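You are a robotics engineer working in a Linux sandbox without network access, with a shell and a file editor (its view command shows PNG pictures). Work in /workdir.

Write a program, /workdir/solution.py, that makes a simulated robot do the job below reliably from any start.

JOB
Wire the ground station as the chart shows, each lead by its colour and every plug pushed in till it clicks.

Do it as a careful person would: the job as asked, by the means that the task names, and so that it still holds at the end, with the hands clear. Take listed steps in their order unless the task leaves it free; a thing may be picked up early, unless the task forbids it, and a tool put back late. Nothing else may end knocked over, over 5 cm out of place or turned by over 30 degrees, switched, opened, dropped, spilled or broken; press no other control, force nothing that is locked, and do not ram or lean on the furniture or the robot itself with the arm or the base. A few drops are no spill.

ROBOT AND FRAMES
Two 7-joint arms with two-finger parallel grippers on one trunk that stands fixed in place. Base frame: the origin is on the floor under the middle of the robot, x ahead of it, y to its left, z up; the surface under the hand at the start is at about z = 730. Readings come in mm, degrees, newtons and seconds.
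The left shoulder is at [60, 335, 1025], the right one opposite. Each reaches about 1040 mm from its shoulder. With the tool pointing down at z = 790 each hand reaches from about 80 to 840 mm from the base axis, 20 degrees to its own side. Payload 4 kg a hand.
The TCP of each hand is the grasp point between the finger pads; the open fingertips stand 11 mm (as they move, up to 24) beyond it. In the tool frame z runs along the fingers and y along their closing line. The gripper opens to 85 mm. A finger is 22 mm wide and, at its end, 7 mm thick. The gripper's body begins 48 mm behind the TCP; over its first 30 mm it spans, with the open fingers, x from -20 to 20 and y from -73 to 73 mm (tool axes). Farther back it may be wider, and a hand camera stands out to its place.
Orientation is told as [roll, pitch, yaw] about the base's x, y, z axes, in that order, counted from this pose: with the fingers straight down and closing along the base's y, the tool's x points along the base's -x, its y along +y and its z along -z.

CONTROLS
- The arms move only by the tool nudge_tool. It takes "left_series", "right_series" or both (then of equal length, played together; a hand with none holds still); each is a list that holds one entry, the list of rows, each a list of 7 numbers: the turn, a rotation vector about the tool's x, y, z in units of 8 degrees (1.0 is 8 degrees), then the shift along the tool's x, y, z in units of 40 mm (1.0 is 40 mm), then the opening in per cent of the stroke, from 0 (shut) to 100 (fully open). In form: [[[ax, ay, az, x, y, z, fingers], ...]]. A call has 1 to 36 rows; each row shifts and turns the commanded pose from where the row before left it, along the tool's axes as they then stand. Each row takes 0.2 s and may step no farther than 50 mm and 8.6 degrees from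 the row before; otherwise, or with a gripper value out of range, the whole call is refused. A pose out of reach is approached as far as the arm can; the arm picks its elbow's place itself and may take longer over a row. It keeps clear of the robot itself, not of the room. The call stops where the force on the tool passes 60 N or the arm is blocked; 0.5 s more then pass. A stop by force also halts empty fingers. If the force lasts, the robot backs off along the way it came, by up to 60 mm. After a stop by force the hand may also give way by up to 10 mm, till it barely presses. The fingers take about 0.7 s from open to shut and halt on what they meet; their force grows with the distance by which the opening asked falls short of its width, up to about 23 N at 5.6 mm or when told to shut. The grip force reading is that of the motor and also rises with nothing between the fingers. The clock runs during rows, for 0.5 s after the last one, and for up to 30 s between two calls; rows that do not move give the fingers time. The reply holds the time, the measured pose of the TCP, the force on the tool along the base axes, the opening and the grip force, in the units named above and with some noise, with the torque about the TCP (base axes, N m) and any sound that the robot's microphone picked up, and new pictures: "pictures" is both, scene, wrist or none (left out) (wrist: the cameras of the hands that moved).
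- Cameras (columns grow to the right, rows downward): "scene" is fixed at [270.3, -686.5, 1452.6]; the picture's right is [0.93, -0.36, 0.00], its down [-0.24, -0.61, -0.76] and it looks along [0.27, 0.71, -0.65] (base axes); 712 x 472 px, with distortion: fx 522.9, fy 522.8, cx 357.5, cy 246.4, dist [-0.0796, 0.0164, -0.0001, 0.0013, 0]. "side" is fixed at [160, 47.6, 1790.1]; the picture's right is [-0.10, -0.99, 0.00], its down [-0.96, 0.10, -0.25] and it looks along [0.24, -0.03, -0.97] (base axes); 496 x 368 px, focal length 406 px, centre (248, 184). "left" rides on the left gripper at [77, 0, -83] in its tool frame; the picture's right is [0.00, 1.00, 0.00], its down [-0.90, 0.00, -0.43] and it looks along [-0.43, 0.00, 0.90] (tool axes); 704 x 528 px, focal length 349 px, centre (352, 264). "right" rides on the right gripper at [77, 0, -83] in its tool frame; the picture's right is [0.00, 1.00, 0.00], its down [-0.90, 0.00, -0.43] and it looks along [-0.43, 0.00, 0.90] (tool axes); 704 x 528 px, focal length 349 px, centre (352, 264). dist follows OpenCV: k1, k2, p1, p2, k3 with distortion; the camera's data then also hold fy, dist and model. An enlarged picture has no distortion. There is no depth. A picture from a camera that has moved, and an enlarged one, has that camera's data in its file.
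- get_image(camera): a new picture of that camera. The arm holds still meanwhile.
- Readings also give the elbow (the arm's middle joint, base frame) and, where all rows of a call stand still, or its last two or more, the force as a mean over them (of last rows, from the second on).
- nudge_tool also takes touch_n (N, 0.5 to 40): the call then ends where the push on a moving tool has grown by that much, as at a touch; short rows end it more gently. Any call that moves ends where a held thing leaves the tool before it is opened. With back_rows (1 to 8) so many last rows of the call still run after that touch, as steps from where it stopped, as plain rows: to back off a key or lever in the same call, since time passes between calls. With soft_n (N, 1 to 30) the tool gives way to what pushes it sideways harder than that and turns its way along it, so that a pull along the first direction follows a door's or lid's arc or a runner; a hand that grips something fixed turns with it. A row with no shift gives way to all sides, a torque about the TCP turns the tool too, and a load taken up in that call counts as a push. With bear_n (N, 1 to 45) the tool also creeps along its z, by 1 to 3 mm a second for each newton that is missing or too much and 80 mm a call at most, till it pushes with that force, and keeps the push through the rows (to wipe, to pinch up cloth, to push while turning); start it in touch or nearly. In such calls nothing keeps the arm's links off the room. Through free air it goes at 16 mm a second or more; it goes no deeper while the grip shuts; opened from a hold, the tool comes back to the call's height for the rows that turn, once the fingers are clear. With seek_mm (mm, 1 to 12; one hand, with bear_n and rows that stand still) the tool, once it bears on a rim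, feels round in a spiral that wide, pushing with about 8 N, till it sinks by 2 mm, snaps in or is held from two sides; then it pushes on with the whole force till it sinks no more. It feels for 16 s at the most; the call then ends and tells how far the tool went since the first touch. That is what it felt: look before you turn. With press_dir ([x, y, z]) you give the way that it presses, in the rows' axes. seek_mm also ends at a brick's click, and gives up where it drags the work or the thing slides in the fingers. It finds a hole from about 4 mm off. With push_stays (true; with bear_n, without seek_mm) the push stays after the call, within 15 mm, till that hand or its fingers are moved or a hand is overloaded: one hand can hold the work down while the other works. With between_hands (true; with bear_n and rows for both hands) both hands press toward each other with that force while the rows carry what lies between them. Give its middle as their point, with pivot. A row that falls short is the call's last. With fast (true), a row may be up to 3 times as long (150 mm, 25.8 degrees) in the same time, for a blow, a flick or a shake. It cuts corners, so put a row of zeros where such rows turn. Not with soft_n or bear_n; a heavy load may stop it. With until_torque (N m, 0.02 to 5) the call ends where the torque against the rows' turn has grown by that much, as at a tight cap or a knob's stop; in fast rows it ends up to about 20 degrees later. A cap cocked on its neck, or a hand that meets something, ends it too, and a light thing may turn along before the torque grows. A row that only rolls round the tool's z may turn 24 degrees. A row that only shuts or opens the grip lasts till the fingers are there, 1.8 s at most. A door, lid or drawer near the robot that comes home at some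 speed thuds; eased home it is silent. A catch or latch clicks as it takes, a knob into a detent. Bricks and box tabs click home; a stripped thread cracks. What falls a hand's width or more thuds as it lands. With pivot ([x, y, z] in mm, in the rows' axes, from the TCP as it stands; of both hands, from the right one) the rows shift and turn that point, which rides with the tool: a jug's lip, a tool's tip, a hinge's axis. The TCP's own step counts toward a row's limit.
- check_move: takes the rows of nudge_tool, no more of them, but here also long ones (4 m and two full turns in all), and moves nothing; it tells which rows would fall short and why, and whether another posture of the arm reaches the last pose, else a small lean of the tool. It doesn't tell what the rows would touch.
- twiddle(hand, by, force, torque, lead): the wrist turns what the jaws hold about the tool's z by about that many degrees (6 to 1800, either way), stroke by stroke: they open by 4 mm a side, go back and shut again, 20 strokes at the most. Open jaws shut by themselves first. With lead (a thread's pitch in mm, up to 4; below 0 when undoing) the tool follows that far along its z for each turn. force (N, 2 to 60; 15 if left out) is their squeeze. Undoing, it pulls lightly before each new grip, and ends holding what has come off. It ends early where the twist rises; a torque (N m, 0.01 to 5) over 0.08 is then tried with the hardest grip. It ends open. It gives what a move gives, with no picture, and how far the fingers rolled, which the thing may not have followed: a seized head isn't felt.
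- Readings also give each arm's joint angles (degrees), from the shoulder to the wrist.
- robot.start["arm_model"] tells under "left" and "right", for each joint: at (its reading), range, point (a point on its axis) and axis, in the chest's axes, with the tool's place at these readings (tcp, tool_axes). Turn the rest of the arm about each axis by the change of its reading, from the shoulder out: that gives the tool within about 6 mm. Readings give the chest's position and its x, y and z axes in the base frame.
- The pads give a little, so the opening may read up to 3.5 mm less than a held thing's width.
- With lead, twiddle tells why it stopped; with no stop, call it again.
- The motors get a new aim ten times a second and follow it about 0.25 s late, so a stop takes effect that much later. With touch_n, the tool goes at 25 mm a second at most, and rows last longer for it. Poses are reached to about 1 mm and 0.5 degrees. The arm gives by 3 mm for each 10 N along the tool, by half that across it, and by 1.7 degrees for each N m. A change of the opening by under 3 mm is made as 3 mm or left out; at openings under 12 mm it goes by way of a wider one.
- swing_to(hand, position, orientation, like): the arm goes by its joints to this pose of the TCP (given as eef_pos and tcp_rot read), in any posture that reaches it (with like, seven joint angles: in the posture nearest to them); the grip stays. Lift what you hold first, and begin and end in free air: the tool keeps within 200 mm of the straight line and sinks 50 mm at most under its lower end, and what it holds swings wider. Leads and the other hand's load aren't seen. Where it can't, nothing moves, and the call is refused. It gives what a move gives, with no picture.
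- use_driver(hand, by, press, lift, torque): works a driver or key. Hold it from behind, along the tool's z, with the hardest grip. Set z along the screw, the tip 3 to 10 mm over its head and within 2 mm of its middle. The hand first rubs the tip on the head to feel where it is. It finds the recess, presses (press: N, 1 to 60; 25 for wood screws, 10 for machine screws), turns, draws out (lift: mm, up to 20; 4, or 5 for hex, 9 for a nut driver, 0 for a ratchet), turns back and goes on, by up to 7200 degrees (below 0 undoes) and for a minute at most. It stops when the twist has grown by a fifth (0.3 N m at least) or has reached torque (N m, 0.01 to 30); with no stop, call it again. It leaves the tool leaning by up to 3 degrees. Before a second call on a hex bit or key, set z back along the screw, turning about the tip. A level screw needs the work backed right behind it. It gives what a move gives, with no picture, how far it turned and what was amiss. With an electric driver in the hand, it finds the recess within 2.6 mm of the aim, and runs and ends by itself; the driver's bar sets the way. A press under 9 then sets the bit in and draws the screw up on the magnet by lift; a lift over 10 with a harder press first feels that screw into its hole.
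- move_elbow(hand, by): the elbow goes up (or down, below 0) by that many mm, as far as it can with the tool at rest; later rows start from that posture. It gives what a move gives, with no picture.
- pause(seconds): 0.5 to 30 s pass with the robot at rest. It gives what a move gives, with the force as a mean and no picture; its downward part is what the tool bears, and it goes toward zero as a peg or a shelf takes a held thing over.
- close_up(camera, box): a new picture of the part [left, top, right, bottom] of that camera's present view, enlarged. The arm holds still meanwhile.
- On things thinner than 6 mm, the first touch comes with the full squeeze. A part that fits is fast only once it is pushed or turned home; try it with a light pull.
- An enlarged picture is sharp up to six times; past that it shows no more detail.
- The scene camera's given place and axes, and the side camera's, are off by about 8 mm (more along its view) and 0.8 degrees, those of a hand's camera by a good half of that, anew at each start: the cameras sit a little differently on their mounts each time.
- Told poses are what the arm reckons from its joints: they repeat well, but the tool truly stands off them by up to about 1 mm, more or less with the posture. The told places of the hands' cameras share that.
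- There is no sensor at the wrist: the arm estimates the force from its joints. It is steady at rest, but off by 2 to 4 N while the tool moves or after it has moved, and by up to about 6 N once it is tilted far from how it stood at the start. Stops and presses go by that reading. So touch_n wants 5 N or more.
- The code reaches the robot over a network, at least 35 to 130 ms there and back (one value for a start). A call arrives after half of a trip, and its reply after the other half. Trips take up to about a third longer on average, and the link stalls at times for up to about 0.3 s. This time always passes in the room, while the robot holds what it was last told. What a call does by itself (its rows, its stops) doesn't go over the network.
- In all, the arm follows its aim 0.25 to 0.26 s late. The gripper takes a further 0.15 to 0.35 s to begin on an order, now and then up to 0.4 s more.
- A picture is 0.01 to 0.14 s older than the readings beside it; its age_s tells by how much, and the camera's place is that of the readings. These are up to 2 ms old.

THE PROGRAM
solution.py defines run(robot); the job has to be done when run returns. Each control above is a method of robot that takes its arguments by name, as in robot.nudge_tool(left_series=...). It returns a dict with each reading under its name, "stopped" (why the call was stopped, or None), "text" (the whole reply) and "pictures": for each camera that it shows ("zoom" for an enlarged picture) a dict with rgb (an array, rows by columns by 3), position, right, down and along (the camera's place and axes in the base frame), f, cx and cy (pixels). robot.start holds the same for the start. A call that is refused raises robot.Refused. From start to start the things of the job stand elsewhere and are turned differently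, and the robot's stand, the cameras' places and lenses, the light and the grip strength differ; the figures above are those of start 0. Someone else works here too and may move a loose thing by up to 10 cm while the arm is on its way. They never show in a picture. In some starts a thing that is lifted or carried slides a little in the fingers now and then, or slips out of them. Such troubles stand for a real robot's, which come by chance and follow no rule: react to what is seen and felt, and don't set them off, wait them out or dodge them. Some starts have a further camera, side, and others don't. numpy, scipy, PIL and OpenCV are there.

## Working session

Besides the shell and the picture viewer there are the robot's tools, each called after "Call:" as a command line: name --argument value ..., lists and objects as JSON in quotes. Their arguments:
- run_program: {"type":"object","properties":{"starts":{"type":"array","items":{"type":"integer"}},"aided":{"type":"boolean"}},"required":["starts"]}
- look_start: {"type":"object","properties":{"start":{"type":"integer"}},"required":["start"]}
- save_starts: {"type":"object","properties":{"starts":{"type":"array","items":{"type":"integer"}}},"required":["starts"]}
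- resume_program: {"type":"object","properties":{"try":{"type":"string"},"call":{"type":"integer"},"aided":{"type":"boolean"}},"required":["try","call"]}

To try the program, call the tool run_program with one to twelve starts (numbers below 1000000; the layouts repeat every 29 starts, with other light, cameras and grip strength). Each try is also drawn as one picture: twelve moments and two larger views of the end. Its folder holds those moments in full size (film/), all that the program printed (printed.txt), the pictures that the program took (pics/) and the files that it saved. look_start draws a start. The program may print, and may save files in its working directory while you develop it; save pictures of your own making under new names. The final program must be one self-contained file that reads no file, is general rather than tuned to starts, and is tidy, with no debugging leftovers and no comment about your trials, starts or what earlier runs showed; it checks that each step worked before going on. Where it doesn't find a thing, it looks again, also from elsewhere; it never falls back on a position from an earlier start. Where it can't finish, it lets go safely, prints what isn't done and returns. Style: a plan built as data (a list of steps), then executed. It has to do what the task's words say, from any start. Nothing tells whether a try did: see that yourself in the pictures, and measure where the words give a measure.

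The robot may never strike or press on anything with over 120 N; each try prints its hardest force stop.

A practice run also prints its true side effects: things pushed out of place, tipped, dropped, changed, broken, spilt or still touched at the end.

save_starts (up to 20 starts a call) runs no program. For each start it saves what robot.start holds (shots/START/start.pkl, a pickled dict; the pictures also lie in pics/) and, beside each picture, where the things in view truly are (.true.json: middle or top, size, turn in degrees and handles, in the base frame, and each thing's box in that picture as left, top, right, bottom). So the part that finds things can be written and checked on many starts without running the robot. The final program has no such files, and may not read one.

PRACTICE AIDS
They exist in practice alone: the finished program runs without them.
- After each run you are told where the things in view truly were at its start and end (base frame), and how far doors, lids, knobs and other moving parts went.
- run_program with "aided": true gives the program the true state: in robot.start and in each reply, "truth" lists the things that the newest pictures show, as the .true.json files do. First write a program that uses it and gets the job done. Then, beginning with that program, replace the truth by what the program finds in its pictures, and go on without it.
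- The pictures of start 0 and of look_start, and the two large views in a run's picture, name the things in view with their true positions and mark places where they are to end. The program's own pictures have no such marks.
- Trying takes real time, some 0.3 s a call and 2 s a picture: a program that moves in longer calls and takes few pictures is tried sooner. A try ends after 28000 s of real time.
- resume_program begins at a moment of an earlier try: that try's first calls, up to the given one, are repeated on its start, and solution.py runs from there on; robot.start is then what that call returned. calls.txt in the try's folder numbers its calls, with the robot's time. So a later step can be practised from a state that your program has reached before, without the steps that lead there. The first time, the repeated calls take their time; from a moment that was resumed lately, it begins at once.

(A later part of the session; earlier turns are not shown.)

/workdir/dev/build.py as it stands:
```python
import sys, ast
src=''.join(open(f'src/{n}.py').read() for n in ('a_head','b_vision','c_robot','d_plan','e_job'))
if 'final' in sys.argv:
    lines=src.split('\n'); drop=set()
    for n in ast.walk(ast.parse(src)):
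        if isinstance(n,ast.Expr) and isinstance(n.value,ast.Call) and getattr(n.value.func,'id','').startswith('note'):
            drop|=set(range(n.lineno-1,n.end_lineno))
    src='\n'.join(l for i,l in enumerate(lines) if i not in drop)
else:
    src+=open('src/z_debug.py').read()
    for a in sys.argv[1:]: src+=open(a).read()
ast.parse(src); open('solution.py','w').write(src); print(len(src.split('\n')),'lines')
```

Call:
run_program --starts '[9021,9023,9024,9026,9028,9029,9030,9031,9032,9034,9035,9036]'

```text
start 9021: the program ran to its end; ended at 449 s after 250 calls; force stops 0; side effects: none; picture: runs/047_start9021/film.png
truly, at the start (base frame, mm): yellow lead middle [389.0, 238.0, 733.0]; yellow plug middle [460.0, 297.0, 736.0], turned -81.0 degrees; yellow plug middle [474.0, 203.0, 736.0], turned -82.0 degrees; red lead middle [361.0, 149.0, 733.0]; red plug middle [451.0, 162.0, 736.0], turned -113.0 degrees; red plug middle [412.0, 75.0, 736.0], turned -114.0 degrees; blue lead middle [367.0, -73.0, 733.0]; blue plug middle [459.0, -51.0, 736.0], turned -111.0 degrees; blue plug middle [422.0, -150.0, 736.0], turned -111.0 degrees; white lead middle [299.0, 36.0, 732.0]; white plug middle [446.0, 343.0, 736.0], turned -93.0 degrees; white plug middle [413.0, -286.0, 736.0], turned -93.0 degrees
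truly, at the end (base frame, mm): yellow lead middle [435.0, 235.0, 762.0]; yellow plug middle [513.0, 290.0, 770.0], turned -90.0 degrees; yellow plug middle [513.0, 180.0, 770.0], turned -90.0 degrees; red lead middle [436.0, 63.0, 763.0]; red plug middle [511.0, 120.0, 770.0], turned -90.0 degrees; red plug middle [511.0, 5.0, 770.0], turned -90.0 degrees; blue lead middle [436.0, -122.0, 762.0]; blue plug middle [511.0, -55.0, 770.0], turned -90.0 degrees; blue plug middle [511.0, -190.0, 770.0], turned -90.0 degrees; white lead middle [357.0, 40.0, 740.0]; white plug middle [510.0, 350.0, 770.0], turned -90.0 degrees; white plug middle [511.0, -260.0, 770.0], turned -90.0 degrees
All leads are wired.

start 9023: the program ran to its end; ended at 543 s after 289 calls; force stops 0; side effects: none; picture: runs/047_start9023/film.png
truly, at the start (base frame, mm): yellow lead middle [427.0, 103.0, 733.0]; yellow plug middle [509.0, 146.0, 736.0], turned -93.0 degrees; yellow plug middle [504.0, 51.0, 736.0], turned -93.0 degrees; red lead middle [426.0, -38.0, 733.0]; red plug middle [513.0, -14.0, 736.0], turned -106.0 degrees; red plug middle [487.0, -105.0, 736.0], turned -106.0 degrees; blue lead middle [409.0, -170.0, 733.0]; blue plug middle [504.0, -169.0, 736.0], turned -123.0 degrees; blue plug middle [446.0, -257.0, 736.0], turned -123.0 degrees; white lead middle [321.0, 8.0, 715.0]; white plug middle [503.0, 305.0, 736.0], turned -94.0 degrees; white plug middle [413.0, -318.0, 736.0], turned -98.0 degrees
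truly, at the end (base frame, mm): yellow lead middle [485.0, 135.0, 762.0]; yellow plug middle [563.0, 190.0, 770.0], turned -90.0 degrees; yellow plug middle [563.0, 80.0, 770.0], turned -90.0 degrees; red lead middle [486.0, -37.0, 763.0]; red plug middle [561.0, 20.0, 770.0], turned -90.0 degrees; red plug middle [561.0, -95.0, 770.0], turned -90.0 degrees; blue lead middle [486.0, -222.0, 761.0]; blue plug middle [561.0, -155.0, 770.0], turned -90.0 degrees; blue plug middle [561.0, -290.0, 770.0], turned -90.0 degrees; white lead middle [413.0, -41.0, 739.0]; white plug middle [560.0, 250.0, 769.0], turned -90.0 degrees; white plug middle [561.0, -360.0, 770.0], turned -90.0 degrees
All leads are wired.

start 9024: the program ran to its end; ended at 540 s after 297 calls; force stops 0; side effects: none; picture: runs/047_start9024/film.png
truly, at the start (base frame, mm): yellow lead middle [432.0, 246.0, 733.0]; yellow plug middle [524.0, 254.0, 736.0], turned -116.0 degrees; yellow plug middle [482.0, 169.0, 736.0], turned -116.0 degrees; red lead middle [383.0, 41.0, 733.0]; red plug middle [430.0, 118.0, 736.0], turned -63.0 degrees; red plug middle [473.0, 33.0, 736.0], turned -63.0 degrees; blue lead middle [440.0, -131.0, 733.0]; blue plug middle [526.0, -91.0, 736.0], turned -99.0 degrees; blue plug middle [509.0, -195.0, 736.0], turned -99.0 degrees; white lead middle [341.0, 20.0, 732.0]; white plug middle [487.0, 328.0, 736.0], turned -93.0 degrees; white plug middle [456.0, -301.0, 736.0], turned -93.0 degrees
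truly, at the end (base frame, mm): yellow lead middle [485.0, 235.0, 762.0]; yellow plug middle [563.0, 290.0, 770.0], turned -90.0 degrees; yellow plug middle [563.0, 180.0, 770.0], turned -90.0 degrees; red lead middle [485.0, 62.0, 764.0]; red plug middle [560.0, 120.0, 771.0], turned -90.0 degrees; red plug middle [561.0, 5.0, 770.0], turned -90.0 degrees; blue lead middle [486.0, -122.0, 761.0]; blue plug middle [561.0, -55.0, 770.0], turned -90.0 degrees; blue plug middle [561.0, -190.0, 770.0], turned -90.0 degrees; white lead middle [409.0, 38.0, 740.0]; white plug middle [560.0, 350.0, 771.0], turned -89.0 degrees; white plug middle [560.0, -260.0, 770.0], turned -90.0 degrees
All leads are wired.

start 9026: the program ran to its end; ended at 456 s after 255 calls; force stops 0; side effects: none; picture: runs/047_start9026/film.png
truly, at the start (base frame, mm): yellow lead middle [495.0, 192.0, 733.0]; yellow plug middle [581.0, 227.0, 736.0], turned -99.0 degrees; yellow plug middle [566.0, 133.0, 736.0], turned -99.0 degrees; red lead middle [476.0, -8.0, 733.0]; red plug middle [534.0, 61.0, 736.0], turned -72.0 degrees; red plug middle [564.0, -29.0, 736.0], turned -72.0 degrees; blue lead middle [424.0, -206.0, 733.0]; blue plug middle [508.0, -163.0, 736.0], turned -96.0 degrees; blue plug middle [496.0, -267.0, 736.0], turned -96.0 degrees; white lead middle [391.0, -20.0, 732.0]; white plug middle [514.0, 298.0, 736.0], turned -89.0 degrees; white plug middle [530.0, -332.0, 736.0], turned -88.0 degrees
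truly, at the end (base frame, mm): yellow lead middle [535.0, 135.0, 763.0]; yellow plug middle [613.0, 190.0, 770.0], turned -90.0 degrees; yellow plug middle [613.0, 80.0, 770.0], turned -90.0 degrees; red lead middle [536.0, -37.0, 762.0]; red plug middle [611.0, 20.0, 770.0], turned -90.0 degrees; red plug middle [611.0, -95.0, 770.0], turned -90.0 degrees; blue lead middle [536.0, -222.0, 762.0]; blue plug middle [611.0, -155.0, 770.0], turned -90.0 degrees; blue plug middle [611.0, -290.0, 770.0], turned -90.0 degrees; white lead middle [459.0, -44.0, 740.0]; white plug middle [610.0, 250.0, 770.0], turned -90.0 degrees; white plug middle [611.0, -359.0, 770.0], turned -90.0 degrees
All leads are wired.

start 9028: the program ran to its end; ended at 493 s after 266 calls; force stops 0; side effects: none; picture: runs/047_start9028/film.png
truly, at the start (base frame, mm): yellow lead middle [399.0, 182.0, 733.0]; yellow plug middle [478.0, 230.0, 736.0], turned -90.0 degrees; yellow plug middle [479.0, 135.0, 736.0], turned -90.0 degrees; red lead middle [320.0, 77.0, 733.0]; red plug middle [407.0, 99.0, 736.0], turned -108.0 degrees; red plug middle [379.0, 9.0, 736.0], turned -108.0 degrees; blue lead middle [317.0, -164.0, 733.0]; blue plug middle [395.0, -110.0, 736.0], turned -89.0 degrees; blue plug middle [397.0, -215.0, 736.0], turned -89.0 degrees; white lead middle [286.0, 19.0, 732.0]; white plug middle [435.0, 326.0, 736.0], turned -93.0 degrees; white plug middle [398.0, -303.0, 736.0], turned -93.0 degrees; wiring chart middle [763.0, 19.0, 863.0], turned -93.0 degrees
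truly, at the end (base frame, mm): yellow lead middle [435.0, 185.0, 762.0]; yellow plug middle [513.0, 240.0, 770.0], turned -90.0 degrees; yellow plug middle [513.0, 130.0, 770.0], turned -90.0 degrees; red lead middle [435.0, 13.0, 764.0]; red plug middle [511.0, 70.0, 770.0], turned -90.0 degrees; red plug middle [511.0, -45.0, 770.0], turned -90.0 degrees; blue lead middle [436.0, -173.0, 762.0]; blue plug middle [511.0, -105.0, 770.0], turned -90.0 degrees; blue plug middle [511.0, -240.0, 770.0], turned -89.0 degrees; white lead middle [358.0, 4.0, 740.0]; white plug middle [510.0, 300.0, 771.0], turned -90.0 degrees; white plug middle [510.0, -310.0, 770.0], turned -90.0 degrees
All leads are wired.

start 9029: the program ran to its end; ended at 464 s after 257 calls; force stops 0; side effects: none; picture: runs/047_start9029/film.png
truly, at the start (base frame, mm): yellow lead middle [384.0, 6.0, 735.0]; yellow plug middle [429.0, 86.0, 737.0], turned -62.0 degrees; yellow plug middle [479.0, 0.0, 736.0], turned -64.0 degrees; red lead middle [363.0, 4.0, 733.0]; red plug middle [453.0, 27.0, 736.0], turned -106.0 degrees; red plug middle [421.0, -63.0, 736.0], turned -106.0 degrees; blue lead middle [393.0, -197.0, 733.0]; blue plug middle [432.0, -111.0, 736.0], turned -58.0 degrees; blue plug middle [488.0, -200.0, 736.0], turned -58.0 degrees; white lead middle [334.0, -74.0, 732.0]; white plug middle [490.0, 232.0, 736.0], turned -94.0 degrees; white plug middle [440.0, -396.0, 736.0], turned -95.0 degrees
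truly, at the end (base frame, mm): yellow lead middle [485.0, 135.0, 763.0]; yellow plug middle [563.0, 190.0, 770.0], turned -90.0 degrees; yellow plug middle [563.0, 80.0, 770.0], turned -90.0 degrees; red lead middle [485.0, -37.0, 764.0]; red plug middle [561.0, 20.0, 770.0], turned -90.0 degrees; red plug middle [561.0, -95.0, 770.0], turned -90.0 degrees; blue lead middle [486.0, -222.0, 760.0]; blue plug middle [561.0, -155.0, 769.0], turned -90.0 degrees; blue plug middle [561.0, -290.0, 770.0], turned -90.0 degrees; white lead middle [406.0, -61.0, 740.0]; white plug middle [560.0, 250.0, 770.0], turned -89.0 degrees; white plug middle [560.0, -360.0, 771.0], turned -90.0 degrees
All leads are wired.

start 9030: the program ran to its end; ended at 498 s after 269 calls; force stops 0; side effects: none; picture: runs/047_start9030/film.png
truly, at the start (base frame, mm): yellow lead middle [361.0, 154.0, 733.0]; yellow plug middle [441.0, 202.0, 736.0], turned -90.0 degrees; yellow plug middle [440.0, 106.0, 736.0], turned -90.0 degrees; red lead middle [435.0, -59.0, 733.0]; red plug middle [503.0, 2.0, 736.0], turned -80.0 degrees; red plug middle [519.0, -92.0, 736.0], turned -80.0 degrees; blue lead middle [339.0, -107.0, 733.0]; blue plug middle [422.0, -61.0, 736.0], turned -94.0 degrees; blue plug middle [414.0, -160.0, 736.0], turned -90.0 degrees; white lead middle [318.0, 44.0, 707.0]; white plug middle [477.0, 354.0, 736.0], turned -83.0 degrees; white plug middle [433.0, -273.0, 736.0], turned -98.0 degrees
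truly, at the end (base frame, mm): yellow lead middle [485.0, 185.0, 762.0]; yellow plug middle [563.0, 240.0, 770.0], turned -90.0 degrees; yellow plug middle [563.0, 130.0, 770.0], turned -90.0 degrees; red lead middle [486.0, 12.0, 763.0]; red plug middle [561.0, 70.0, 770.0], turned -90.0 degrees; red plug middle [561.0, -45.0, 770.0], turned -90.0 degrees; blue lead middle [486.0, -172.0, 759.0]; blue plug middle [561.0, -105.0, 770.0], turned -90.0 degrees; blue plug middle [561.0, -240.0, 769.0], turned -90.0 degrees; white lead middle [408.0, 0.0, 739.0]; white plug middle [560.0, 300.0, 770.0], turned -90.0 degrees; white plug middle [560.0, -310.0, 770.0], turned -89.0 degrees
All leads are wired.

start 9031: the program ran to its end; ended at 462 s after 256 calls; force stops 0; side effects: none; picture: runs/047_start9031/film.png
truly, at the start (base frame, mm): yellow lead middle [435.0, 124.0, 733.0]; yellow plug middle [483.0, 202.0, 736.0], turned -63.0 degrees; yellow plug middle [527.0, 118.0, 736.0], turned -62.0 degrees; red lead middle [468.0, 18.0, 733.0]; red plug middle [555.0, 41.0, 736.0], turned -107.0 degrees; red plug middle [528.0, -50.0, 736.0], turned -107.0 degrees; blue lead middle [384.0, -179.0, 733.0]; blue plug middle [478.0, -167.0, 736.0], turned -117.0 degrees; blue plug middle [431.0, -261.0, 736.0], turned -117.0 degrees; white lead middle [400.0, 46.0, 730.0]; white plug middle [395.0, 377.0, 736.0], turned -77.0 degrees; white plug middle [534.0, -237.0, 736.0], turned -77.0 degrees
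truly, at the end (base frame, mm): yellow lead middle [535.0, 135.0, 763.0]; yellow plug middle [613.0, 190.0, 770.0], turned -90.0 degrees; yellow plug middle [613.0, 80.0, 770.0], turned -90.0 degrees; red lead middle [536.0, -37.0, 762.0]; red plug middle [611.0, 20.0, 770.0], turned -90.0 degrees; red plug middle [611.0, -95.0, 770.0], turned -90.0 degrees; blue lead middle [536.0, -225.0, 761.0]; blue plug middle [611.0, -155.0, 770.0], turned -90.0 degrees; blue plug middle [611.0, -290.0, 769.0], turned -90.0 degrees; white lead middle [532.0, -46.0, 749.0]; white plug middle [610.0, 250.0, 770.0], turned -91.0 degrees; white plug middle [611.0, -360.0, 770.0], turned -90.0 degrees
All leads are wired.

start 9032: the program ran to its end; ended at 447 s after 256 calls; force stops 0; side effects: none; picture: runs/047_start9032/film.png
truly, at the start (base frame, mm): yellow lead middle [387.0, 121.0, 733.0]; yellow plug middle [479.0, 135.0, 736.0], turned -112.0 degrees; yellow plug middle [443.0, 47.0, 736.0], turned -112.0 degrees; red lead middle [398.0, -58.0, 733.0]; red plug middle [475.0, -11.0, 736.0], turned -90.0 degrees; red plug middle [475.0, -106.0, 736.0], turned -90.0 degrees; blue lead middle [347.0, -194.0, 733.0]; blue plug middle [435.0, -178.0, 736.0], turned -116.0 degrees; blue plug middle [407.0, -267.0, 736.0], turned -108.0 degrees; white lead middle [291.0, -123.0, 730.0]; white plug middle [363.0, 210.0, 736.0], turned -79.0 degrees; white plug middle [481.0, -409.0, 736.0], turned -79.0 degrees; wiring chart middle [817.0, 44.0, 863.0], turned -100.0 degrees
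truly, at the end (base frame, mm): yellow lead middle [435.0, 85.0, 762.0]; yellow plug middle [513.0, 140.0, 770.0], turned -90.0 degrees; yellow plug middle [513.0, 30.0, 770.0], turned -90.0 degrees; red lead middle [436.0, -87.0, 762.0]; red plug middle [511.0, -30.0, 770.0], turned -90.0 degrees; red plug middle [511.0, -145.0, 770.0], turned -90.0 degrees; blue lead middle [436.0, -273.0, 761.0]; blue plug middle [511.0, -205.0, 770.0], turned -90.0 degrees; blue plug middle [511.0, -340.0, 770.0], turned -89.0 degrees; white lead middle [357.0, -111.0, 740.0]; white plug middle [510.0, 200.0, 771.0], turned -90.0 degrees; white plug middle [510.0, -410.0, 770.0], turned -90.0 degrees
All leads are wired.

start 9034: the program ran to its end; ended at 554 s after 289 calls; force stops 0; side effects: none; picture: runs/047_start9034/film.png
truly, at the start (base frame, mm): yellow lead middle [435.0, 193.0, 733.0]; yellow plug middle [502.0, 257.0, 736.0], turned -77.0 degrees; yellow plug middle [523.0, 165.0, 736.0], turned -77.0 degrees; red lead middle [497.0, 57.0, 733.0]; red plug middle [577.0, 98.0, 736.0], turned -95.0 degrees; red plug middle [570.0, 4.0, 736.0], turned -94.0 degrees; blue lead middle [465.0, 31.0, 734.0]; blue plug middle [557.0, 50.0, 736.0], turned -112.0 degrees; blue plug middle [518.0, -46.0, 736.0], turned -113.0 degrees; white lead middle [401.0, 15.0, 732.0]; white plug middle [524.0, 333.0, 736.0], turned -89.0 degrees; white plug middle [539.0, -297.0, 736.0], turned -89.0 degrees
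truly, at the end (base frame, mm): yellow lead middle [535.0, 235.0, 763.0]; yellow plug middle [613.0, 290.0, 770.0], turned -90.0 degrees; yellow plug middle [613.0, 180.0, 770.0], turned -90.0 degrees; red lead middle [535.0, 62.0, 764.0]; red plug middle [611.0, 120.0, 770.0], turned -90.0 degrees; red plug middle [611.0, 5.0, 770.0], turned -90.0 degrees; blue lead middle [536.0, -123.0, 761.0]; blue plug middle [611.0, -55.0, 770.0], turned -90.0 degrees; blue plug middle [611.0, -190.0, 770.0], turned -90.0 degrees; white lead middle [460.0, 34.0, 740.0]; white plug middle [610.0, 350.0, 771.0], turned -90.0 degrees; white plug middle [610.0, -260.0, 770.0], turned -90.0 degrees
All leads are wired.

start 9035: the program ran to its end; ended at 449 s after 243 calls; force stops 0; side effects: none; picture: runs/047_start9035/film.png
truly, at the start (base frame, mm): yellow lead middle [473.0, 225.0, 733.0]; yellow plug middle [561.0, 253.0, 736.0], turned -104.0 degrees; yellow plug middle [539.0, 160.0, 736.0], turned -104.0 degrees; red lead middle [497.0, 48.0, 733.0]; red plug middle [587.0, 45.0, 736.0], turned -123.0 degrees; red plug middle [535.0, -34.0, 736.0], turned -123.0 degrees; blue lead middle [414.0, -96.0, 733.0]; blue plug middle [460.0, -13.0, 736.0], turned -63.0 degrees; blue plug middle [508.0, -106.0, 736.0], turned -63.0 degrees; white lead middle [397.0, 90.0, 732.0]; white plug middle [547.0, 396.0, 736.0], turned -94.0 degrees; white plug middle [507.0, -233.0, 736.0], turned -94.0 degrees
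truly, at the end (base frame, mm): yellow lead middle [535.0, 235.0, 763.0]; yellow plug middle [613.0, 290.0, 770.0], turned -90.0 degrees; yellow plug middle [613.0, 180.0, 770.0], turned -90.0 degrees; red lead middle [536.0, 63.0, 763.0]; red plug middle [611.0, 120.0, 770.0], turned -90.0 degrees; red plug middle [611.0, 5.0, 770.0], turned -90.0 degrees; blue lead middle [536.0, -122.0, 762.0]; blue plug middle [611.0, -55.0, 770.0], turned -90.0 degrees; blue plug middle [611.0, -190.0, 770.0], turned -90.0 degrees; white lead middle [462.0, 60.0, 740.0]; white plug middle [610.0, 350.0, 771.0], turned -90.0 degrees; white plug middle [610.0, -259.0, 770.0], turned -91.0 degrees
All leads are wired.

start 9036: the program ran to its end; ended at 491 s after 270 calls; force stops 0; side effects: none; picture: runs/047_start9036/film.png
truly, at the start (base frame, mm): yellow lead middle [399.0, 269.0, 733.0]; yellow plug middle [486.0, 302.0, 736.0], turned -100.0 degrees; yellow plug middle [469.0, 209.0, 736.0], turned -100.0 degrees; red lead middle [411.0, 23.0, 733.0]; red plug middle [480.0, 82.0, 736.0], turned -81.0 degrees; red plug middle [495.0, -12.0, 736.0], turned -81.0 degrees; blue lead middle [329.0, -134.0, 734.0]; blue plug middle [398.0, -69.0, 736.0], turned -80.0 degrees; blue plug middle [416.0, -173.0, 736.0], turned -81.0 degrees; white lead middle [309.0, 37.0, 708.0]; white plug middle [379.0, 376.0, 736.0], turned -71.0 degrees; white plug middle [490.0, -243.0, 736.0], turned -80.0 degrees
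truly, at the end (base frame, mm): yellow lead middle [485.0, 235.0, 761.0]; yellow plug middle [563.0, 290.0, 770.0], turned -90.0 degrees; yellow plug middle [563.0, 180.0, 770.0], turned -90.0 degrees; red lead middle [485.0, 63.0, 764.0]; red plug middle [561.0, 120.0, 770.0], turned -90.0 degrees; red plug middle [561.0, 5.0, 770.0], turned -90.0 degrees; blue lead middle [487.0, -121.0, 756.0]; blue plug middle [561.0, -55.0, 770.0], turned -90.0 degrees; blue plug middle [561.0, -190.0, 770.0], turned -90.0 degrees; white lead middle [449.0, 35.0, 742.0]; white plug middle [560.0, 350.0, 770.0], turned -90.0 degrees; white plug middle [560.0, -260.0, 770.0], turned -90.0 degrees
All leads are wired.
```

```bash
cd /workdir; for r in runs/04[67]_*; do echo -n "$(basename $r): snaps $(grep -c 'reply.*snap' $r/log.txt) other $(grep -c 'clinging\|pop\|Traceback\|thud\|crack' $r/log.txt); "; done; echo; python3 dev/build.py final; cp solution.py dev/final_d.py; rm -rf src_v6; cp -r src src_v6; awk 'length>120' solution.py | wc -l; grep -n "note\|DBG\|open(\|truth\|pickle" solution.py; python3 -m pyflakes solution.py 2>&1 | head; diff dev/final_c.py solution.py
```

```text
046_start8004: snaps 8 other 0; 046_start8005: snaps 8 other 0; 046_start8007: snaps 8 other 0; 046_start8010: snaps 8 other 0; 046_start8012: snaps 8 other 0; 046_start8018: snaps 8 other 0; 046_start8023: snaps 8 other 0; 046_start8028: snaps 8 other 0; 046_start8029: snaps 8 other 0; 046_start8030: snaps 8 other 0; 046_start8036: snaps 8 other 0; 046_start8058: snaps 8 other 0; 047_start9021: snaps 8 other 0; 047_start9023: snaps 8 other 0; 047_start9024: snaps 8 other 0; 047_start9026: snaps 8 other 0; 047_start9028: snaps 8 other 0; 047_start9029: snaps 8 other 0; 047_start9030: snaps 8 other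 0; 047_start9031: snaps 8 other 0; 047_start9032: snaps 8 other 0; 047_start9034: snaps 8 other 0; 047_start9035: snaps 8 other 0; 047_start9036: snaps 8 other 0; 
1619 lines
0
python3.13: No module named pyflakes
213c213
<     """How much each pixel looks like each lead and like the table, from 0 to 1."""
---
>     """How much each pixel looks like each lead, like the table and red or orange, from 0 to 1."""
226a227
>         "reddish": ramp(red, 0.2, 0.7),
568a570
>     shown["red"] = shown["reddish"]          # a red cord blurs to orange where it crosses a yellow one
732a735,739
>     def pinch(self):
>         """Shut the fingers; tells whether something is between them."""
>         self.set_fingers(0)
>         return self.read("gripper_width") > 1
> 
853c860,861
< End = namedtuple("End", "colour socket plug cord covers")
---
> # A loose end of a lead: its cord is traced on the table, as a camera at the eye sees it there.
> End = namedtuple("End", "colour socket plug cord covers eye")
950c958
<         return [End(colour, socket, plug, cord, covers(sight, colour, cord))
---
>         return [End(colour, socket, plug, cord, covers(sight, colour, cord), sight.view.eye)
1016c1024
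<     def pulls(self, end):
---
>     def pulls(self, end, level):
1019c1027,1028
<         A cord is neither limp nor rigid, so a pull is judged by what it would do to both kinds.
---
>         The cord is taken to run at this level above the table. It is neither limp nor rigid, so a pull is judged
>         by what it would do to both kinds.
1021c1030,1031
<         read, chain = self.ground.read, end.cord[:85:4] * (1, 1, 0)
---
>         cord = end.cord + (end.eye - end.cord) * level / end.eye[2]
>         read, chain = self.ground.read, cord[:85:4] * (1, 1, 0)
1044c1054
<         for index in range(3, min(len(chain) - (3 if whole else 6), 14)):
---
>         for index in range(3, min(len(chain) - (3 if whole else 5 if level else 6), 14)):
1177,1178c1187,1188
<     def pulling_moves(self, pulls):
<         """Moves that pinch a cord and draw it along the table."""
---
>     def pulling_moves(self, pulls, place):
>         """Moves that pinch a cord and draw it along."""
1180c1190
<             for hold, ways in self.holds(site, [Place(0, BODY, 0, 22)], [0, 8, -8], [False, True]):
---
>             for hold, ways in self.holds(site, [place], [0, 8, -8], [False, True]):
1338c1348
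<         """Let go and rise to the travel height."""
---
>         """Let go and rise to the travel height, yielding to a cord that clings to a finger till it drops off."""
1340c1350,1352
<         if arm.pose[2, 3] < TRAVEL_Z - 5:
---
>         for force in (8, 8, 8, 8, 10, 10, 12, 16, 22, 30):
>             if arm.pose[2, 3] > TRAVEL_Z - 5:
>                 return
1343c1355,1356
<             arm.move(way[1:], step=25)
---
>             if arm.move(way[1:], step=25, touch_n=force):
>                 return
1439c1452
<         """Pinch a lead's cord and draw its plug along the table into the open."""
---
>         """Draw a plug into the open by its cord, which lies on the table or else hangs over a wired lead."""
1442,1444c1455,1466
<         pulls = survey.pulls(end)
<         move = (self.planner.first_feasible(self.planner.pulling_moves(pulls[:8]))
<                 or self.planner.first_feasible(self.planner.pulling_moves(pulls[8:])))
---
>         may_hang = self.wired and not end.covers
>         if not (self.pull_lying(survey, end) or may_hang and self.pull_hanging(survey, end)):
>             raise Trouble(f"the {end.colour} cord could not be pinched")
> 
>     def plan_pull(self, survey, end, level, place):
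>         planner, pulls = self.planner, survey.pulls(end, level)
>         return (planner.first_feasible(planner.pulling_moves(pulls[:8], place))
>                 or planner.first_feasible(planner.pulling_moves(pulls[8:], place)))
> 
>     def pull_lying(self, survey, end):
>         """Feel for the table, pinch a cord there and draw it along; tells whether the fingers got it."""
>         move = self.plan_pull(survey, end, 0.0, Place(0, BODY, 0, 22))
1446c1468
<             raise Trouble(f"no way to reach the {end.colour} plug was found")
---
>             return False
1452c1474
<                 raise Trouble(f"the fingers met something above the {end.colour} cord")
---
>                 return False
1454,1456c1476,1477
<             arm.set_fingers(0)
<             if arm.read("gripper_width") < 1:
<                 raise Trouble(f"the fingers missed the {end.colour} cord")
---
>             if not arm.pinch():
>                 return False
1459a1481,1494
>         return True
> 
>     def pull_hanging(self, survey, end):
>         """Pinch a cord in the air, lift it off what it hangs on and lay it down; tells whether the fingers got it."""
>         move = self.plan_pull(survey, end, SOCKET_Z, Place(0, BODY, 0, 32, lift=SOCKET_Z - 15))
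>         if move is None:
>             return False
>         with self.handling(move) as arm:
>             if not (arm.move([move.hold.tool], step=8, touch_n=7) and arm.pinch()):
>                 return False
>             above = shifted(arm.pose, (0, 0, 35))
>             way = [above, shifted(above, move.target), shifted(arm.pose, move.target - (0, 0, 15))]
>             arm.move(way, step=8, touch_n=8)
>         return True
```

Call:
run_program --starts '[10023,10025,10026,10027,10028,10032,10033,10030,10008,10024,10031,10019]'

```text
start 10023: the program ran to its end; ended at 431 s after 248 calls; force stops 0; side effects: none; picture: runs/048_start10023/film.png
truly, at the start (base frame, mm): yellow lead middle [420.0, 186.0, 733.0]; yellow plug middle [507.0, 217.0, 736.0], turned -101.0 degrees; yellow plug middle [489.0, 124.0, 736.0], turned -101.0 degrees; red lead middle [473.0, 17.0, 733.0]; red plug middle [557.0, 51.0, 736.0], turned -100.0 degrees; red plug middle [540.0, -43.0, 736.0], turned -100.0 degrees; blue lead middle [494.0, -156.0, 733.0]; blue plug middle [580.0, -117.0, 736.0], turned -99.0 degrees; blue plug middle [563.0, -221.0, 736.0], turned -99.0 degrees; white lead middle [367.0, 66.0, 707.0]; white plug middle [535.0, 372.0, 736.0], turned -86.0 degrees; white plug middle [473.0, -254.0, 736.0], turned -98.0 degrees
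truly, at the end (base frame, mm): yellow lead middle [535.0, 185.0, 762.0]; yellow plug middle [613.0, 240.0, 770.0], turned -90.0 degrees; yellow plug middle [613.0, 130.0, 770.0], turned -90.0 degrees; red lead middle [536.0, 13.0, 762.0]; red plug middle [611.0, 70.0, 770.0], turned -90.0 degrees; red plug middle [611.0, -45.0, 770.0], turned -90.0 degrees; blue lead middle [536.0, -172.0, 761.0]; blue plug middle [611.0, -105.0, 770.0], turned -90.0 degrees; blue plug middle [611.0, -240.0, 770.0], turned -90.0 degrees; white lead middle [462.0, 8.0, 740.0]; white plug middle [610.0, 300.0, 771.0], turned -90.0 degrees; white plug middle [611.0, -310.0, 770.0], turned -90.0 degrees
All leads are wired.

start 10025: the program ran to its end; ended at 500 s after 276 calls; force stops 0; side effects: none; picture: runs/048_start10025/film.png
truly, at the start (base frame, mm): yellow lead middle [539.0, 75.0, 733.0]; yellow plug middle [614.0, 129.0, 736.0], turned -86.0 degrees; yellow plug middle [621.0, 34.0, 736.0], turned -86.0 degrees; red lead middle [461.0, 77.0, 734.0]; red plug middle [552.0, 82.0, 737.0], turned -118.0 degrees; red plug middle [506.0, -2.0, 736.0], turned -119.0 degrees; blue lead middle [537.0, -237.0, 733.0]; blue plug middle [626.0, -204.0, 736.0], turned -103.0 degrees; blue plug middle [602.0, -306.0, 736.0], turned -103.0 degrees; white lead middle [445.0, -121.0, 732.0]; white plug middle [567.0, 198.0, 736.0], turned -88.0 degrees; white plug middle [586.0, -431.0, 736.0], turned -88.0 degrees
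truly, at the end (base frame, mm): yellow lead middle [585.0, 85.0, 763.0]; yellow plug middle [663.0, 140.0, 770.0], turned -90.0 degrees; yellow plug middle [663.0, 30.0, 770.0], turned -90.0 degrees; red lead middle [586.0, -87.0, 761.0]; red plug middle [661.0, -30.0, 770.0], turned -90.0 degrees; red plug middle [661.0, -145.0, 770.0], turned -90.0 degrees; blue lead middle [586.0, -272.0, 761.0]; blue plug middle [661.0, -205.0, 770.0], turned -90.0 degrees; blue plug middle [661.0, -340.0, 770.0], turned -90.0 degrees; white lead middle [508.0, -112.0, 739.0]; white plug middle [660.0, 200.0, 770.0], turned -90.0 degrees; white plug middle [661.0, -410.0, 770.0], turned -90.0 degrees
the left arm could not swing: it found no way there; nothing moved
All leads are wired.

start 10026: the program ran to its end; ended at 438 s after 250 calls; force stops 0; side effects: none; picture: runs/048_start10026/film.png
truly, at the start (base frame, mm): yellow lead middle [365.0, 159.0, 733.0]; yellow plug middle [428.0, 227.0, 736.0], turned -74.0 degrees; yellow plug middle [454.0, 136.0, 736.0], turned -74.0 degrees; red lead middle [414.0, -58.0, 733.0]; red plug middle [480.0, 5.0, 736.0], turned -78.0 degrees; red plug middle [500.0, -88.0, 736.0], turned -78.0 degrees; blue lead middle [347.0, -136.0, 736.0]; blue plug middle [425.0, -78.0, 737.0], turned -86.0 degrees; blue plug middle [426.0, -184.0, 737.0], turned -84.0 degrees; white lead middle [342.0, -9.0, 731.0]; white plug middle [412.0, 325.0, 736.0], turned -79.0 degrees; white plug middle [529.0, -295.0, 736.0], turned -79.0 degrees
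truly, at the end (base frame, mm): yellow lead middle [485.0, 185.0, 763.0]; yellow plug middle [563.0, 240.0, 770.0], turned -90.0 degrees; yellow plug middle [563.0, 130.0, 770.0], turned -90.0 degrees; red lead middle [486.0, 13.0, 762.0]; red plug middle [561.0, 70.0, 770.0], turned -90.0 degrees; red plug middle [561.0, -45.0, 770.0], turned -90.0 degrees; blue lead middle [486.0, -173.0, 761.0]; blue plug middle [561.0, -105.0, 770.0], turned -90.0 degrees; blue plug middle [561.0, -240.0, 770.0], turned -90.0 degrees; white lead middle [406.0, -9.0, 740.0]; white plug middle [560.0, 300.0, 771.0], turned -90.0 degrees; white plug middle [560.0, -310.0, 770.0], turned -90.0 degrees
All leads are wired.

start 10027: the program ran to its end; ended at 508 s after 283 calls; force stops 0; side effects: none; picture: runs/048_start10027/film.png
truly, at the start (base frame, mm): yellow lead middle [307.0, 165.0, 733.0]; yellow plug middle [369.0, 234.0, 736.0], turned -73.0 degrees; yellow plug middle [397.0, 143.0, 736.0], turned -73.0 degrees; red lead middle [344.0, 2.0, 733.0]; red plug middle [390.0, 80.0, 736.0], turned -63.0 degrees; red plug middle [434.0, -4.0, 736.0], turned -62.0 degrees; blue lead middle [284.0, -201.0, 733.0]; blue plug middle [353.0, -136.0, 736.0], turned -80.0 degrees; blue plug middle [371.0, -239.0, 736.0], turned -80.0 degrees; white lead middle [218.0, -5.0, 713.0]; white plug middle [405.0, 289.0, 736.0], turned -94.0 degrees; white plug middle [301.0, -332.0, 736.0], turned -98.0 degrees; wiring chart middle [732.0, 49.0, 863.0], turned -73.0 degrees
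truly, at the end (base frame, mm): yellow lead middle [385.0, 185.0, 761.0]; yellow plug middle [463.0, 240.0, 770.0], turned -90.0 degrees; yellow plug middle [463.0, 130.0, 770.0], turned -90.0 degrees; red lead middle [386.0, 13.0, 760.0]; red plug middle [461.0, 70.0, 769.0], turned -90.0 degrees; red plug middle [461.0, -45.0, 770.0], turned -90.0 degrees; blue lead middle [386.0, -173.0, 760.0]; blue plug middle [461.0, -105.0, 770.0], turned -90.0 degrees; blue plug middle [461.0, -240.0, 770.0], turned -90.0 degrees; white lead middle [308.0, -2.0, 740.0]; white plug middle [460.0, 300.0, 770.0], turned -90.0 degrees; white plug middle [460.0, -310.0, 770.0], turned -90.0 degrees
All leads are wired.

start 10028: the program ran to its end; ended at 454 s after 251 calls; force stops 0; side effects: none; picture: runs/048_start10028/film.png
truly, at the start (base frame, mm): yellow lead middle [547.0, 269.0, 733.0]; yellow plug middle [623.0, 322.0, 736.0], turned -86.0 degrees; yellow plug middle [629.0, 227.0, 736.0], turned -86.0 degrees; red lead middle [532.0, 100.0, 733.0]; red plug middle [582.0, 175.0, 736.0], turned -65.0 degrees; red plug middle [622.0, 89.0, 736.0], turned -65.0 degrees; blue lead middle [494.0, -56.0, 733.0]; blue plug middle [583.0, -73.0, 736.0], turned -137.0 degrees; blue plug middle [516.0, -150.0, 736.0], turned -135.0 degrees; white lead middle [434.0, 71.0, 732.0]; white plug middle [548.0, 391.0, 736.0], turned -87.0 degrees; white plug middle [582.0, -238.0, 736.0], turned -92.0 degrees
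truly, at the end (base frame, mm): yellow lead middle [585.0, 235.0, 761.0]; yellow plug middle [663.0, 290.0, 770.0], turned -90.0 degrees; yellow plug middle [663.0, 180.0, 770.0], turned -90.0 degrees; red lead middle [585.0, 62.0, 764.0]; red plug middle [661.0, 120.0, 770.0], turned -90.0 degrees; red plug middle [661.0, 5.0, 770.0], turned -90.0 degrees; blue lead middle [586.0, -122.0, 762.0]; blue plug middle [661.0, -55.0, 770.0], turned -90.0 degrees; blue plug middle [661.0, -190.0, 770.0], turned -90.0 degrees; white lead middle [507.0, 53.0, 740.0]; white plug middle [660.0, 350.0, 770.0], turned -90.0 degrees; white plug middle [660.0, -260.0, 771.0], turned -91.0 degrees
the left arm could not swing: it found no way there; nothing moved
the right arm could not swing: it found no way there; nothing moved
All leads are wired.

start 10032: the program ran to its end; ended at 590 s after 305 calls; force stops 0; side effects: none; picture: runs/048_start10032/film.png
truly, at the start (base frame, mm): yellow lead middle [289.0, 223.0, 733.0]; yellow plug middle [352.0, 293.0, 736.0], turned -71.0 degrees; yellow plug middle [377.0, 201.0, 736.0], turned -72.0 degrees; red lead middle [304.0, 93.0, 733.0]; red plug middle [390.0, 122.0, 736.0], turned -103.0 degrees; red plug middle [369.0, 29.0, 736.0], turned -103.0 degrees; blue lead middle [232.0, -62.0, 736.0]; blue plug middle [315.0, -18.0, 737.0], turned -97.0 degrees; blue plug middle [305.0, -123.0, 737.0], turned -96.0 degrees; white lead middle [254.0, 41.0, 732.0]; white plug middle [415.0, 342.0, 736.0], turned -93.0 degrees; white plug middle [371.0, -287.0, 736.0], turned -94.0 degrees; wiring chart middle [691.0, 227.0, 863.0], turned -87.0 degrees
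truly, at the end (base frame, mm): yellow lead middle [385.0, 235.0, 760.0]; yellow plug middle [463.0, 290.0, 769.0], turned -90.0 degrees; yellow plug middle [463.0, 180.0, 770.0], turned -90.0 degrees; red lead middle [386.0, 63.0, 763.0]; red plug middle [461.0, 120.0, 770.0], turned -90.0 degrees; red plug middle [461.0, 5.0, 770.0], turned -90.0 degrees; blue lead middle [386.0, -123.0, 762.0]; blue plug middle [461.0, -55.0, 770.0], turned -90.0 degrees; blue plug middle [461.0, -190.0, 770.0], turned -90.0 degrees; white lead middle [308.0, 47.0, 740.0]; white plug middle [460.0, 350.0, 771.0], turned -90.0 degrees; white plug middle [460.0, -260.0, 770.0], turned -90.0 degrees
wire_next_plug: the white plug sits badly in the fingers
All leads are wired.

start 10033: the program ran to its end; ended at 472 s after 261 calls; force stops 0; side effects: none; picture: runs/048_start10033/film.png
truly, at the start (base frame, mm): yellow lead middle [320.0, 132.0, 733.0]; yellow plug middle [392.0, 183.0, 736.0], turned -88.0 degrees; yellow plug middle [407.0, 91.0, 736.0], turned -88.0 degrees; red lead middle [279.0, -40.0, 736.0]; red plug middle [329.0, 33.0, 737.0], turned -69.0 degrees; red plug middle [371.0, -53.0, 736.0], turned -68.0 degrees; blue lead middle [325.0, -181.0, 733.0]; blue plug middle [418.0, -166.0, 736.0], turned -115.0 degrees; blue plug middle [374.0, -261.0, 736.0], turned -115.0 degrees; white lead middle [291.0, -5.0, 732.0]; white plug middle [424.0, 309.0, 736.0], turned -86.0 degrees; white plug middle [424.0, -321.0, 736.0], turned -90.0 degrees; wiring chart middle [746.0, 64.0, 863.0], turned -92.0 degrees
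truly, at the end (base frame, mm): yellow lead middle [385.0, 135.0, 762.0]; yellow plug middle [463.0, 190.0, 770.0], turned -90.0 degrees; yellow plug middle [463.0, 80.0, 770.0], turned -90.0 degrees; red lead middle [386.0, -37.0, 763.0]; red plug middle [461.0, 20.0, 770.0], turned -90.0 degrees; red plug middle [461.0, -95.0, 770.0], turned -90.0 degrees; blue lead middle [386.0, -223.0, 762.0]; blue plug middle [461.0, -155.0, 770.0], turned -90.0 degrees; blue plug middle [461.0, -290.0, 770.0], turned -90.0 degrees; white lead middle [322.0, -39.0, 740.0]; white plug middle [460.0, 250.0, 771.0], turned -90.0 degrees; white plug middle [461.0, -360.0, 770.0], turned -90.0 degrees
All leads are wired.

start 10030: the program ran to its end; ended at 520 s after 277 calls; force stops 0; side effects: none; picture: runs/048_start10030/film.png
truly, at the start (base frame, mm): yellow lead middle [435.0, 123.0, 733.0]; yellow plug middle [511.0, 170.0, 736.0], turned -91.0 degrees; yellow plug middle [517.0, 75.0, 736.0], turned -92.0 degrees; red lead middle [454.0, 128.0, 736.0]; red plug middle [554.0, 125.0, 736.0], turned -118.0 degrees; red plug middle [480.0, 45.0, 737.0], turned -125.0 degrees; blue lead middle [433.0, -21.0, 733.0]; blue plug middle [528.0, -19.0, 736.0], turned -123.0 degrees; blue plug middle [471.0, -108.0, 736.0], turned -123.0 degrees; white lead middle [382.0, 77.0, 730.0]; white plug middle [469.0, 407.0, 736.0], turned -82.0 degrees; white plug middle [553.0, -217.0, 736.0], turned -82.0 degrees; wiring chart middle [888.0, 23.0, 863.0], turned -92.0 degrees
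truly, at the end (base frame, mm): yellow lead middle [535.0, 235.0, 763.0]; yellow plug middle [613.0, 290.0, 770.0], turned -90.0 degrees; yellow plug middle [613.0, 180.0, 770.0], turned -90.0 degrees; red lead middle [536.0, 63.0, 762.0]; red plug middle [611.0, 120.0, 770.0], turned -90.0 degrees; red plug middle [611.0, 5.0, 770.0], turned -90.0 degrees; blue lead middle [536.0, -122.0, 761.0]; blue plug middle [611.0, -55.0, 770.0], turned -90.0 degrees; blue plug middle [611.0, -190.0, 770.0], turned -90.0 degrees; white lead middle [460.0, 53.0, 740.0]; white plug middle [610.0, 350.0, 771.0], turned -90.0 degrees; white plug middle [611.0, -260.0, 770.0], turned -90.0 degrees
All leads are wired.

start 10008: the program ran to its end; ended at 552 s after 320 calls; force stops 0; side effects: none; picture: runs/048_start10008/film.png
truly, at the start (base frame, mm): yellow lead middle [343.0, 146.0, 733.0]; yellow plug middle [435.0, 139.0, 736.0], turned -125.0 degrees; yellow plug middle [380.0, 61.0, 736.0], turned -125.0 degrees; red lead middle [320.0, -106.0, 733.0]; red plug middle [365.0, -28.0, 736.0], turned -62.0 degrees; red plug middle [410.0, -111.0, 736.0], turned -62.0 degrees; blue lead middle [241.0, -247.0, 734.0]; blue plug middle [309.0, -182.0, 737.0], turned -79.0 degrees; blue plug middle [327.0, -284.0, 736.0], turned -80.0 degrees; white lead middle [271.0, -55.0, 733.0]; white plug middle [414.0, 258.0, 736.0], turned -93.0 degrees; white plug middle [386.0, -371.0, 736.0], turned -92.0 degrees; wiring chart middle [780.0, 127.0, 863.0], turned -90.0 degrees
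truly, at the end (base frame, mm): yellow lead middle [385.0, 135.0, 763.0]; yellow plug middle [463.0, 190.0, 770.0], turned -90.0 degrees; yellow plug middle [463.0, 80.0, 770.0], turned -90.0 degrees; red lead middle [386.0, -38.0, 762.0]; red plug middle [461.0, 20.0, 770.0], turned -90.0 degrees; red plug middle [461.0, -95.0, 770.0], turned -90.0 degrees; blue lead middle [388.0, -221.0, 754.0]; blue plug middle [461.0, -155.0, 770.0], turned -90.0 degrees; blue plug middle [461.0, -290.0, 770.0], turned -90.0 degrees; white lead middle [348.0, -62.0, 742.0]; white plug middle [460.0, 250.0, 770.0], turned -89.0 degrees; white plug middle [461.0, -360.0, 770.0], turned -90.0 degrees
All leads are wired.

start 10024: the program ran to its end; ended at 1213 s after 653 calls; force stops 0; side effects: none; picture: runs/048_start10024/film.png
truly, at the start (base frame, mm): yellow lead middle [408.0, 79.0, 733.0]; yellow plug middle [470.0, 147.0, 736.0], turned -73.0 degrees; yellow plug middle [498.0, 56.0, 737.0], turned -73.0 degrees; red lead middle [497.0, 75.0, 733.0]; red plug middle [578.0, 115.0, 736.0], turned -95.0 degrees; red plug middle [570.0, 20.0, 736.0], turned -95.0 degrees; blue lead middle [405.0, -170.0, 733.0]; blue plug middle [499.0, -162.0, 736.0], turned -118.0 degrees; blue plug middle [449.0, -254.0, 736.0], turned -118.0 degrees; white lead middle [512.0, 67.0, 734.0]; white plug middle [646.0, 382.0, 736.0], turned -96.0 degrees; white plug middle [576.0, -244.0, 736.0], turned -96.0 degrees
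truly, at the end (base frame, mm): yellow lead middle [535.0, 136.0, 761.0]; yellow plug middle [613.0, 190.0, 770.0], turned -90.0 degrees; yellow plug middle [613.0, 80.0, 770.0], turned -90.0 degrees; red lead middle [536.0, -37.0, 761.0]; red plug middle [611.0, 20.0, 770.0], turned -90.0 degrees; red plug middle [611.0, -95.0, 770.0], turned -90.0 degrees; blue lead middle [535.0, -222.0, 761.0]; blue plug middle [611.0, -155.0, 770.0], turned -90.0 degrees; blue plug middle [611.0, -289.0, 770.0], turned -92.0 degrees; white lead middle [463.0, 281.0, 736.0]; white plug middle [637.0, 357.0, 736.0], turned -162.0 degrees; white plug middle [610.0, 250.0, 770.0], turned -90.0 degrees
check_socket: the white plug is not in monitor VIDEO
check_socket: the white cord could not be pinched
check_socket: the white cord could not be pinched
check_socket: the white cord could not be pinched
check_socket: the white cord could not be pinched
check_socket: the white cord could not be pinched
check_socket: the white cord could not be pinched
check_socket: the white cord could not be pinched
Not done, no plug is home at: monitor VIDEO

start 10031: the program ran to its end; ended at 500 s after 267 calls; force stops 0; side effects: none; picture: runs/048_start10031/film.png
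truly, at the start (base frame, mm): yellow lead middle [293.0, 264.0, 733.0]; yellow plug middle [372.0, 311.0, 736.0], turned -90.0 degrees; yellow plug middle [372.0, 216.0, 736.0], turned -90.0 degrees; red lead middle [299.0, 19.0, 733.0]; red plug middle [352.0, 92.0, 736.0], turned -67.0 degrees; red plug middle [388.0, 4.0, 736.0], turned -67.0 degrees; blue lead middle [246.0, -117.0, 733.0]; blue plug middle [330.0, -74.0, 736.0], turned -96.0 degrees; blue plug middle [319.0, -179.0, 736.0], turned -96.0 degrees; white lead middle [301.0, 87.0, 737.0]; white plug middle [370.0, 429.0, 736.0], turned -137.0 degrees; white plug middle [366.0, -223.0, 736.0], turned -111.0 degrees
truly, at the end (base frame, mm): yellow lead middle [385.0, 235.0, 762.0]; yellow plug middle [463.0, 290.0, 770.0], turned -90.0 degrees; yellow plug middle [463.0, 180.0, 770.0], turned -90.0 degrees; red lead middle [386.0, 63.0, 760.0]; red plug middle [460.0, 120.0, 769.0], turned -90.0 degrees; red plug middle [461.0, 5.0, 770.0], turned -90.0 degrees; blue lead middle [386.0, -122.0, 762.0]; blue plug middle [461.0, -55.0, 770.0], turned -90.0 degrees; blue plug middle [461.0, -190.0, 770.0], turned -90.0 degrees; white lead middle [307.0, 28.0, 745.0]; white plug middle [460.0, 350.0, 770.0], turned 90.0 degrees; white plug middle [460.0, -260.0, 770.0], turned -89.0 degrees
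All leads are wired.

start 10019: the program ran to its end; ended at 705 s after 353 calls; force stops 0; side effects: none; picture: runs/048_start10019/film.png
truly, at the start (base frame, mm): yellow lead middle [349.0, 156.0, 733.0]; yellow plug middle [442.0, 155.0, 736.0], turned -122.0 degrees; yellow plug middle [392.0, 74.0, 736.0], turned -122.0 degrees; red lead middle [341.0, -52.0, 733.0]; red plug middle [409.0, 8.0, 736.0], turned -80.0 degrees; red plug middle [425.0, -86.0, 736.0], turned -80.0 degrees; blue lead middle [303.0, -193.0, 733.0]; blue plug middle [387.0, -149.0, 736.0], turned -96.0 degrees; blue plug middle [376.0, -253.0, 736.0], turned -96.0 degrees; white lead middle [249.0, -28.0, 649.0]; white plug middle [339.0, 279.0, 740.0], turned -62.0 degrees; white plug middle [358.0, -323.0, 740.0], turned -111.0 degrees
truly, at the end (base frame, mm): yellow lead middle [435.0, 135.0, 762.0]; yellow plug middle [513.0, 190.0, 770.0], turned -90.0 degrees; yellow plug middle [513.0, 80.0, 770.0], turned -90.0 degrees; red lead middle [436.0, -37.0, 763.0]; red plug middle [511.0, 20.0, 770.0], turned -90.0 degrees; red plug middle [511.0, -95.0, 770.0], turned -90.0 degrees; blue lead middle [436.0, -223.0, 763.0]; blue plug middle [511.0, -155.0, 770.0], turned -90.0 degrees; blue plug middle [511.0, -290.0, 770.0], turned -90.0 degrees; white lead middle [357.0, -60.0, 740.0]; white plug middle [510.0, 250.0, 771.0], turned -90.0 degrees; white plug middle [511.0, -360.0, 770.0], turned -90.0 degrees
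All leads are wired.
```

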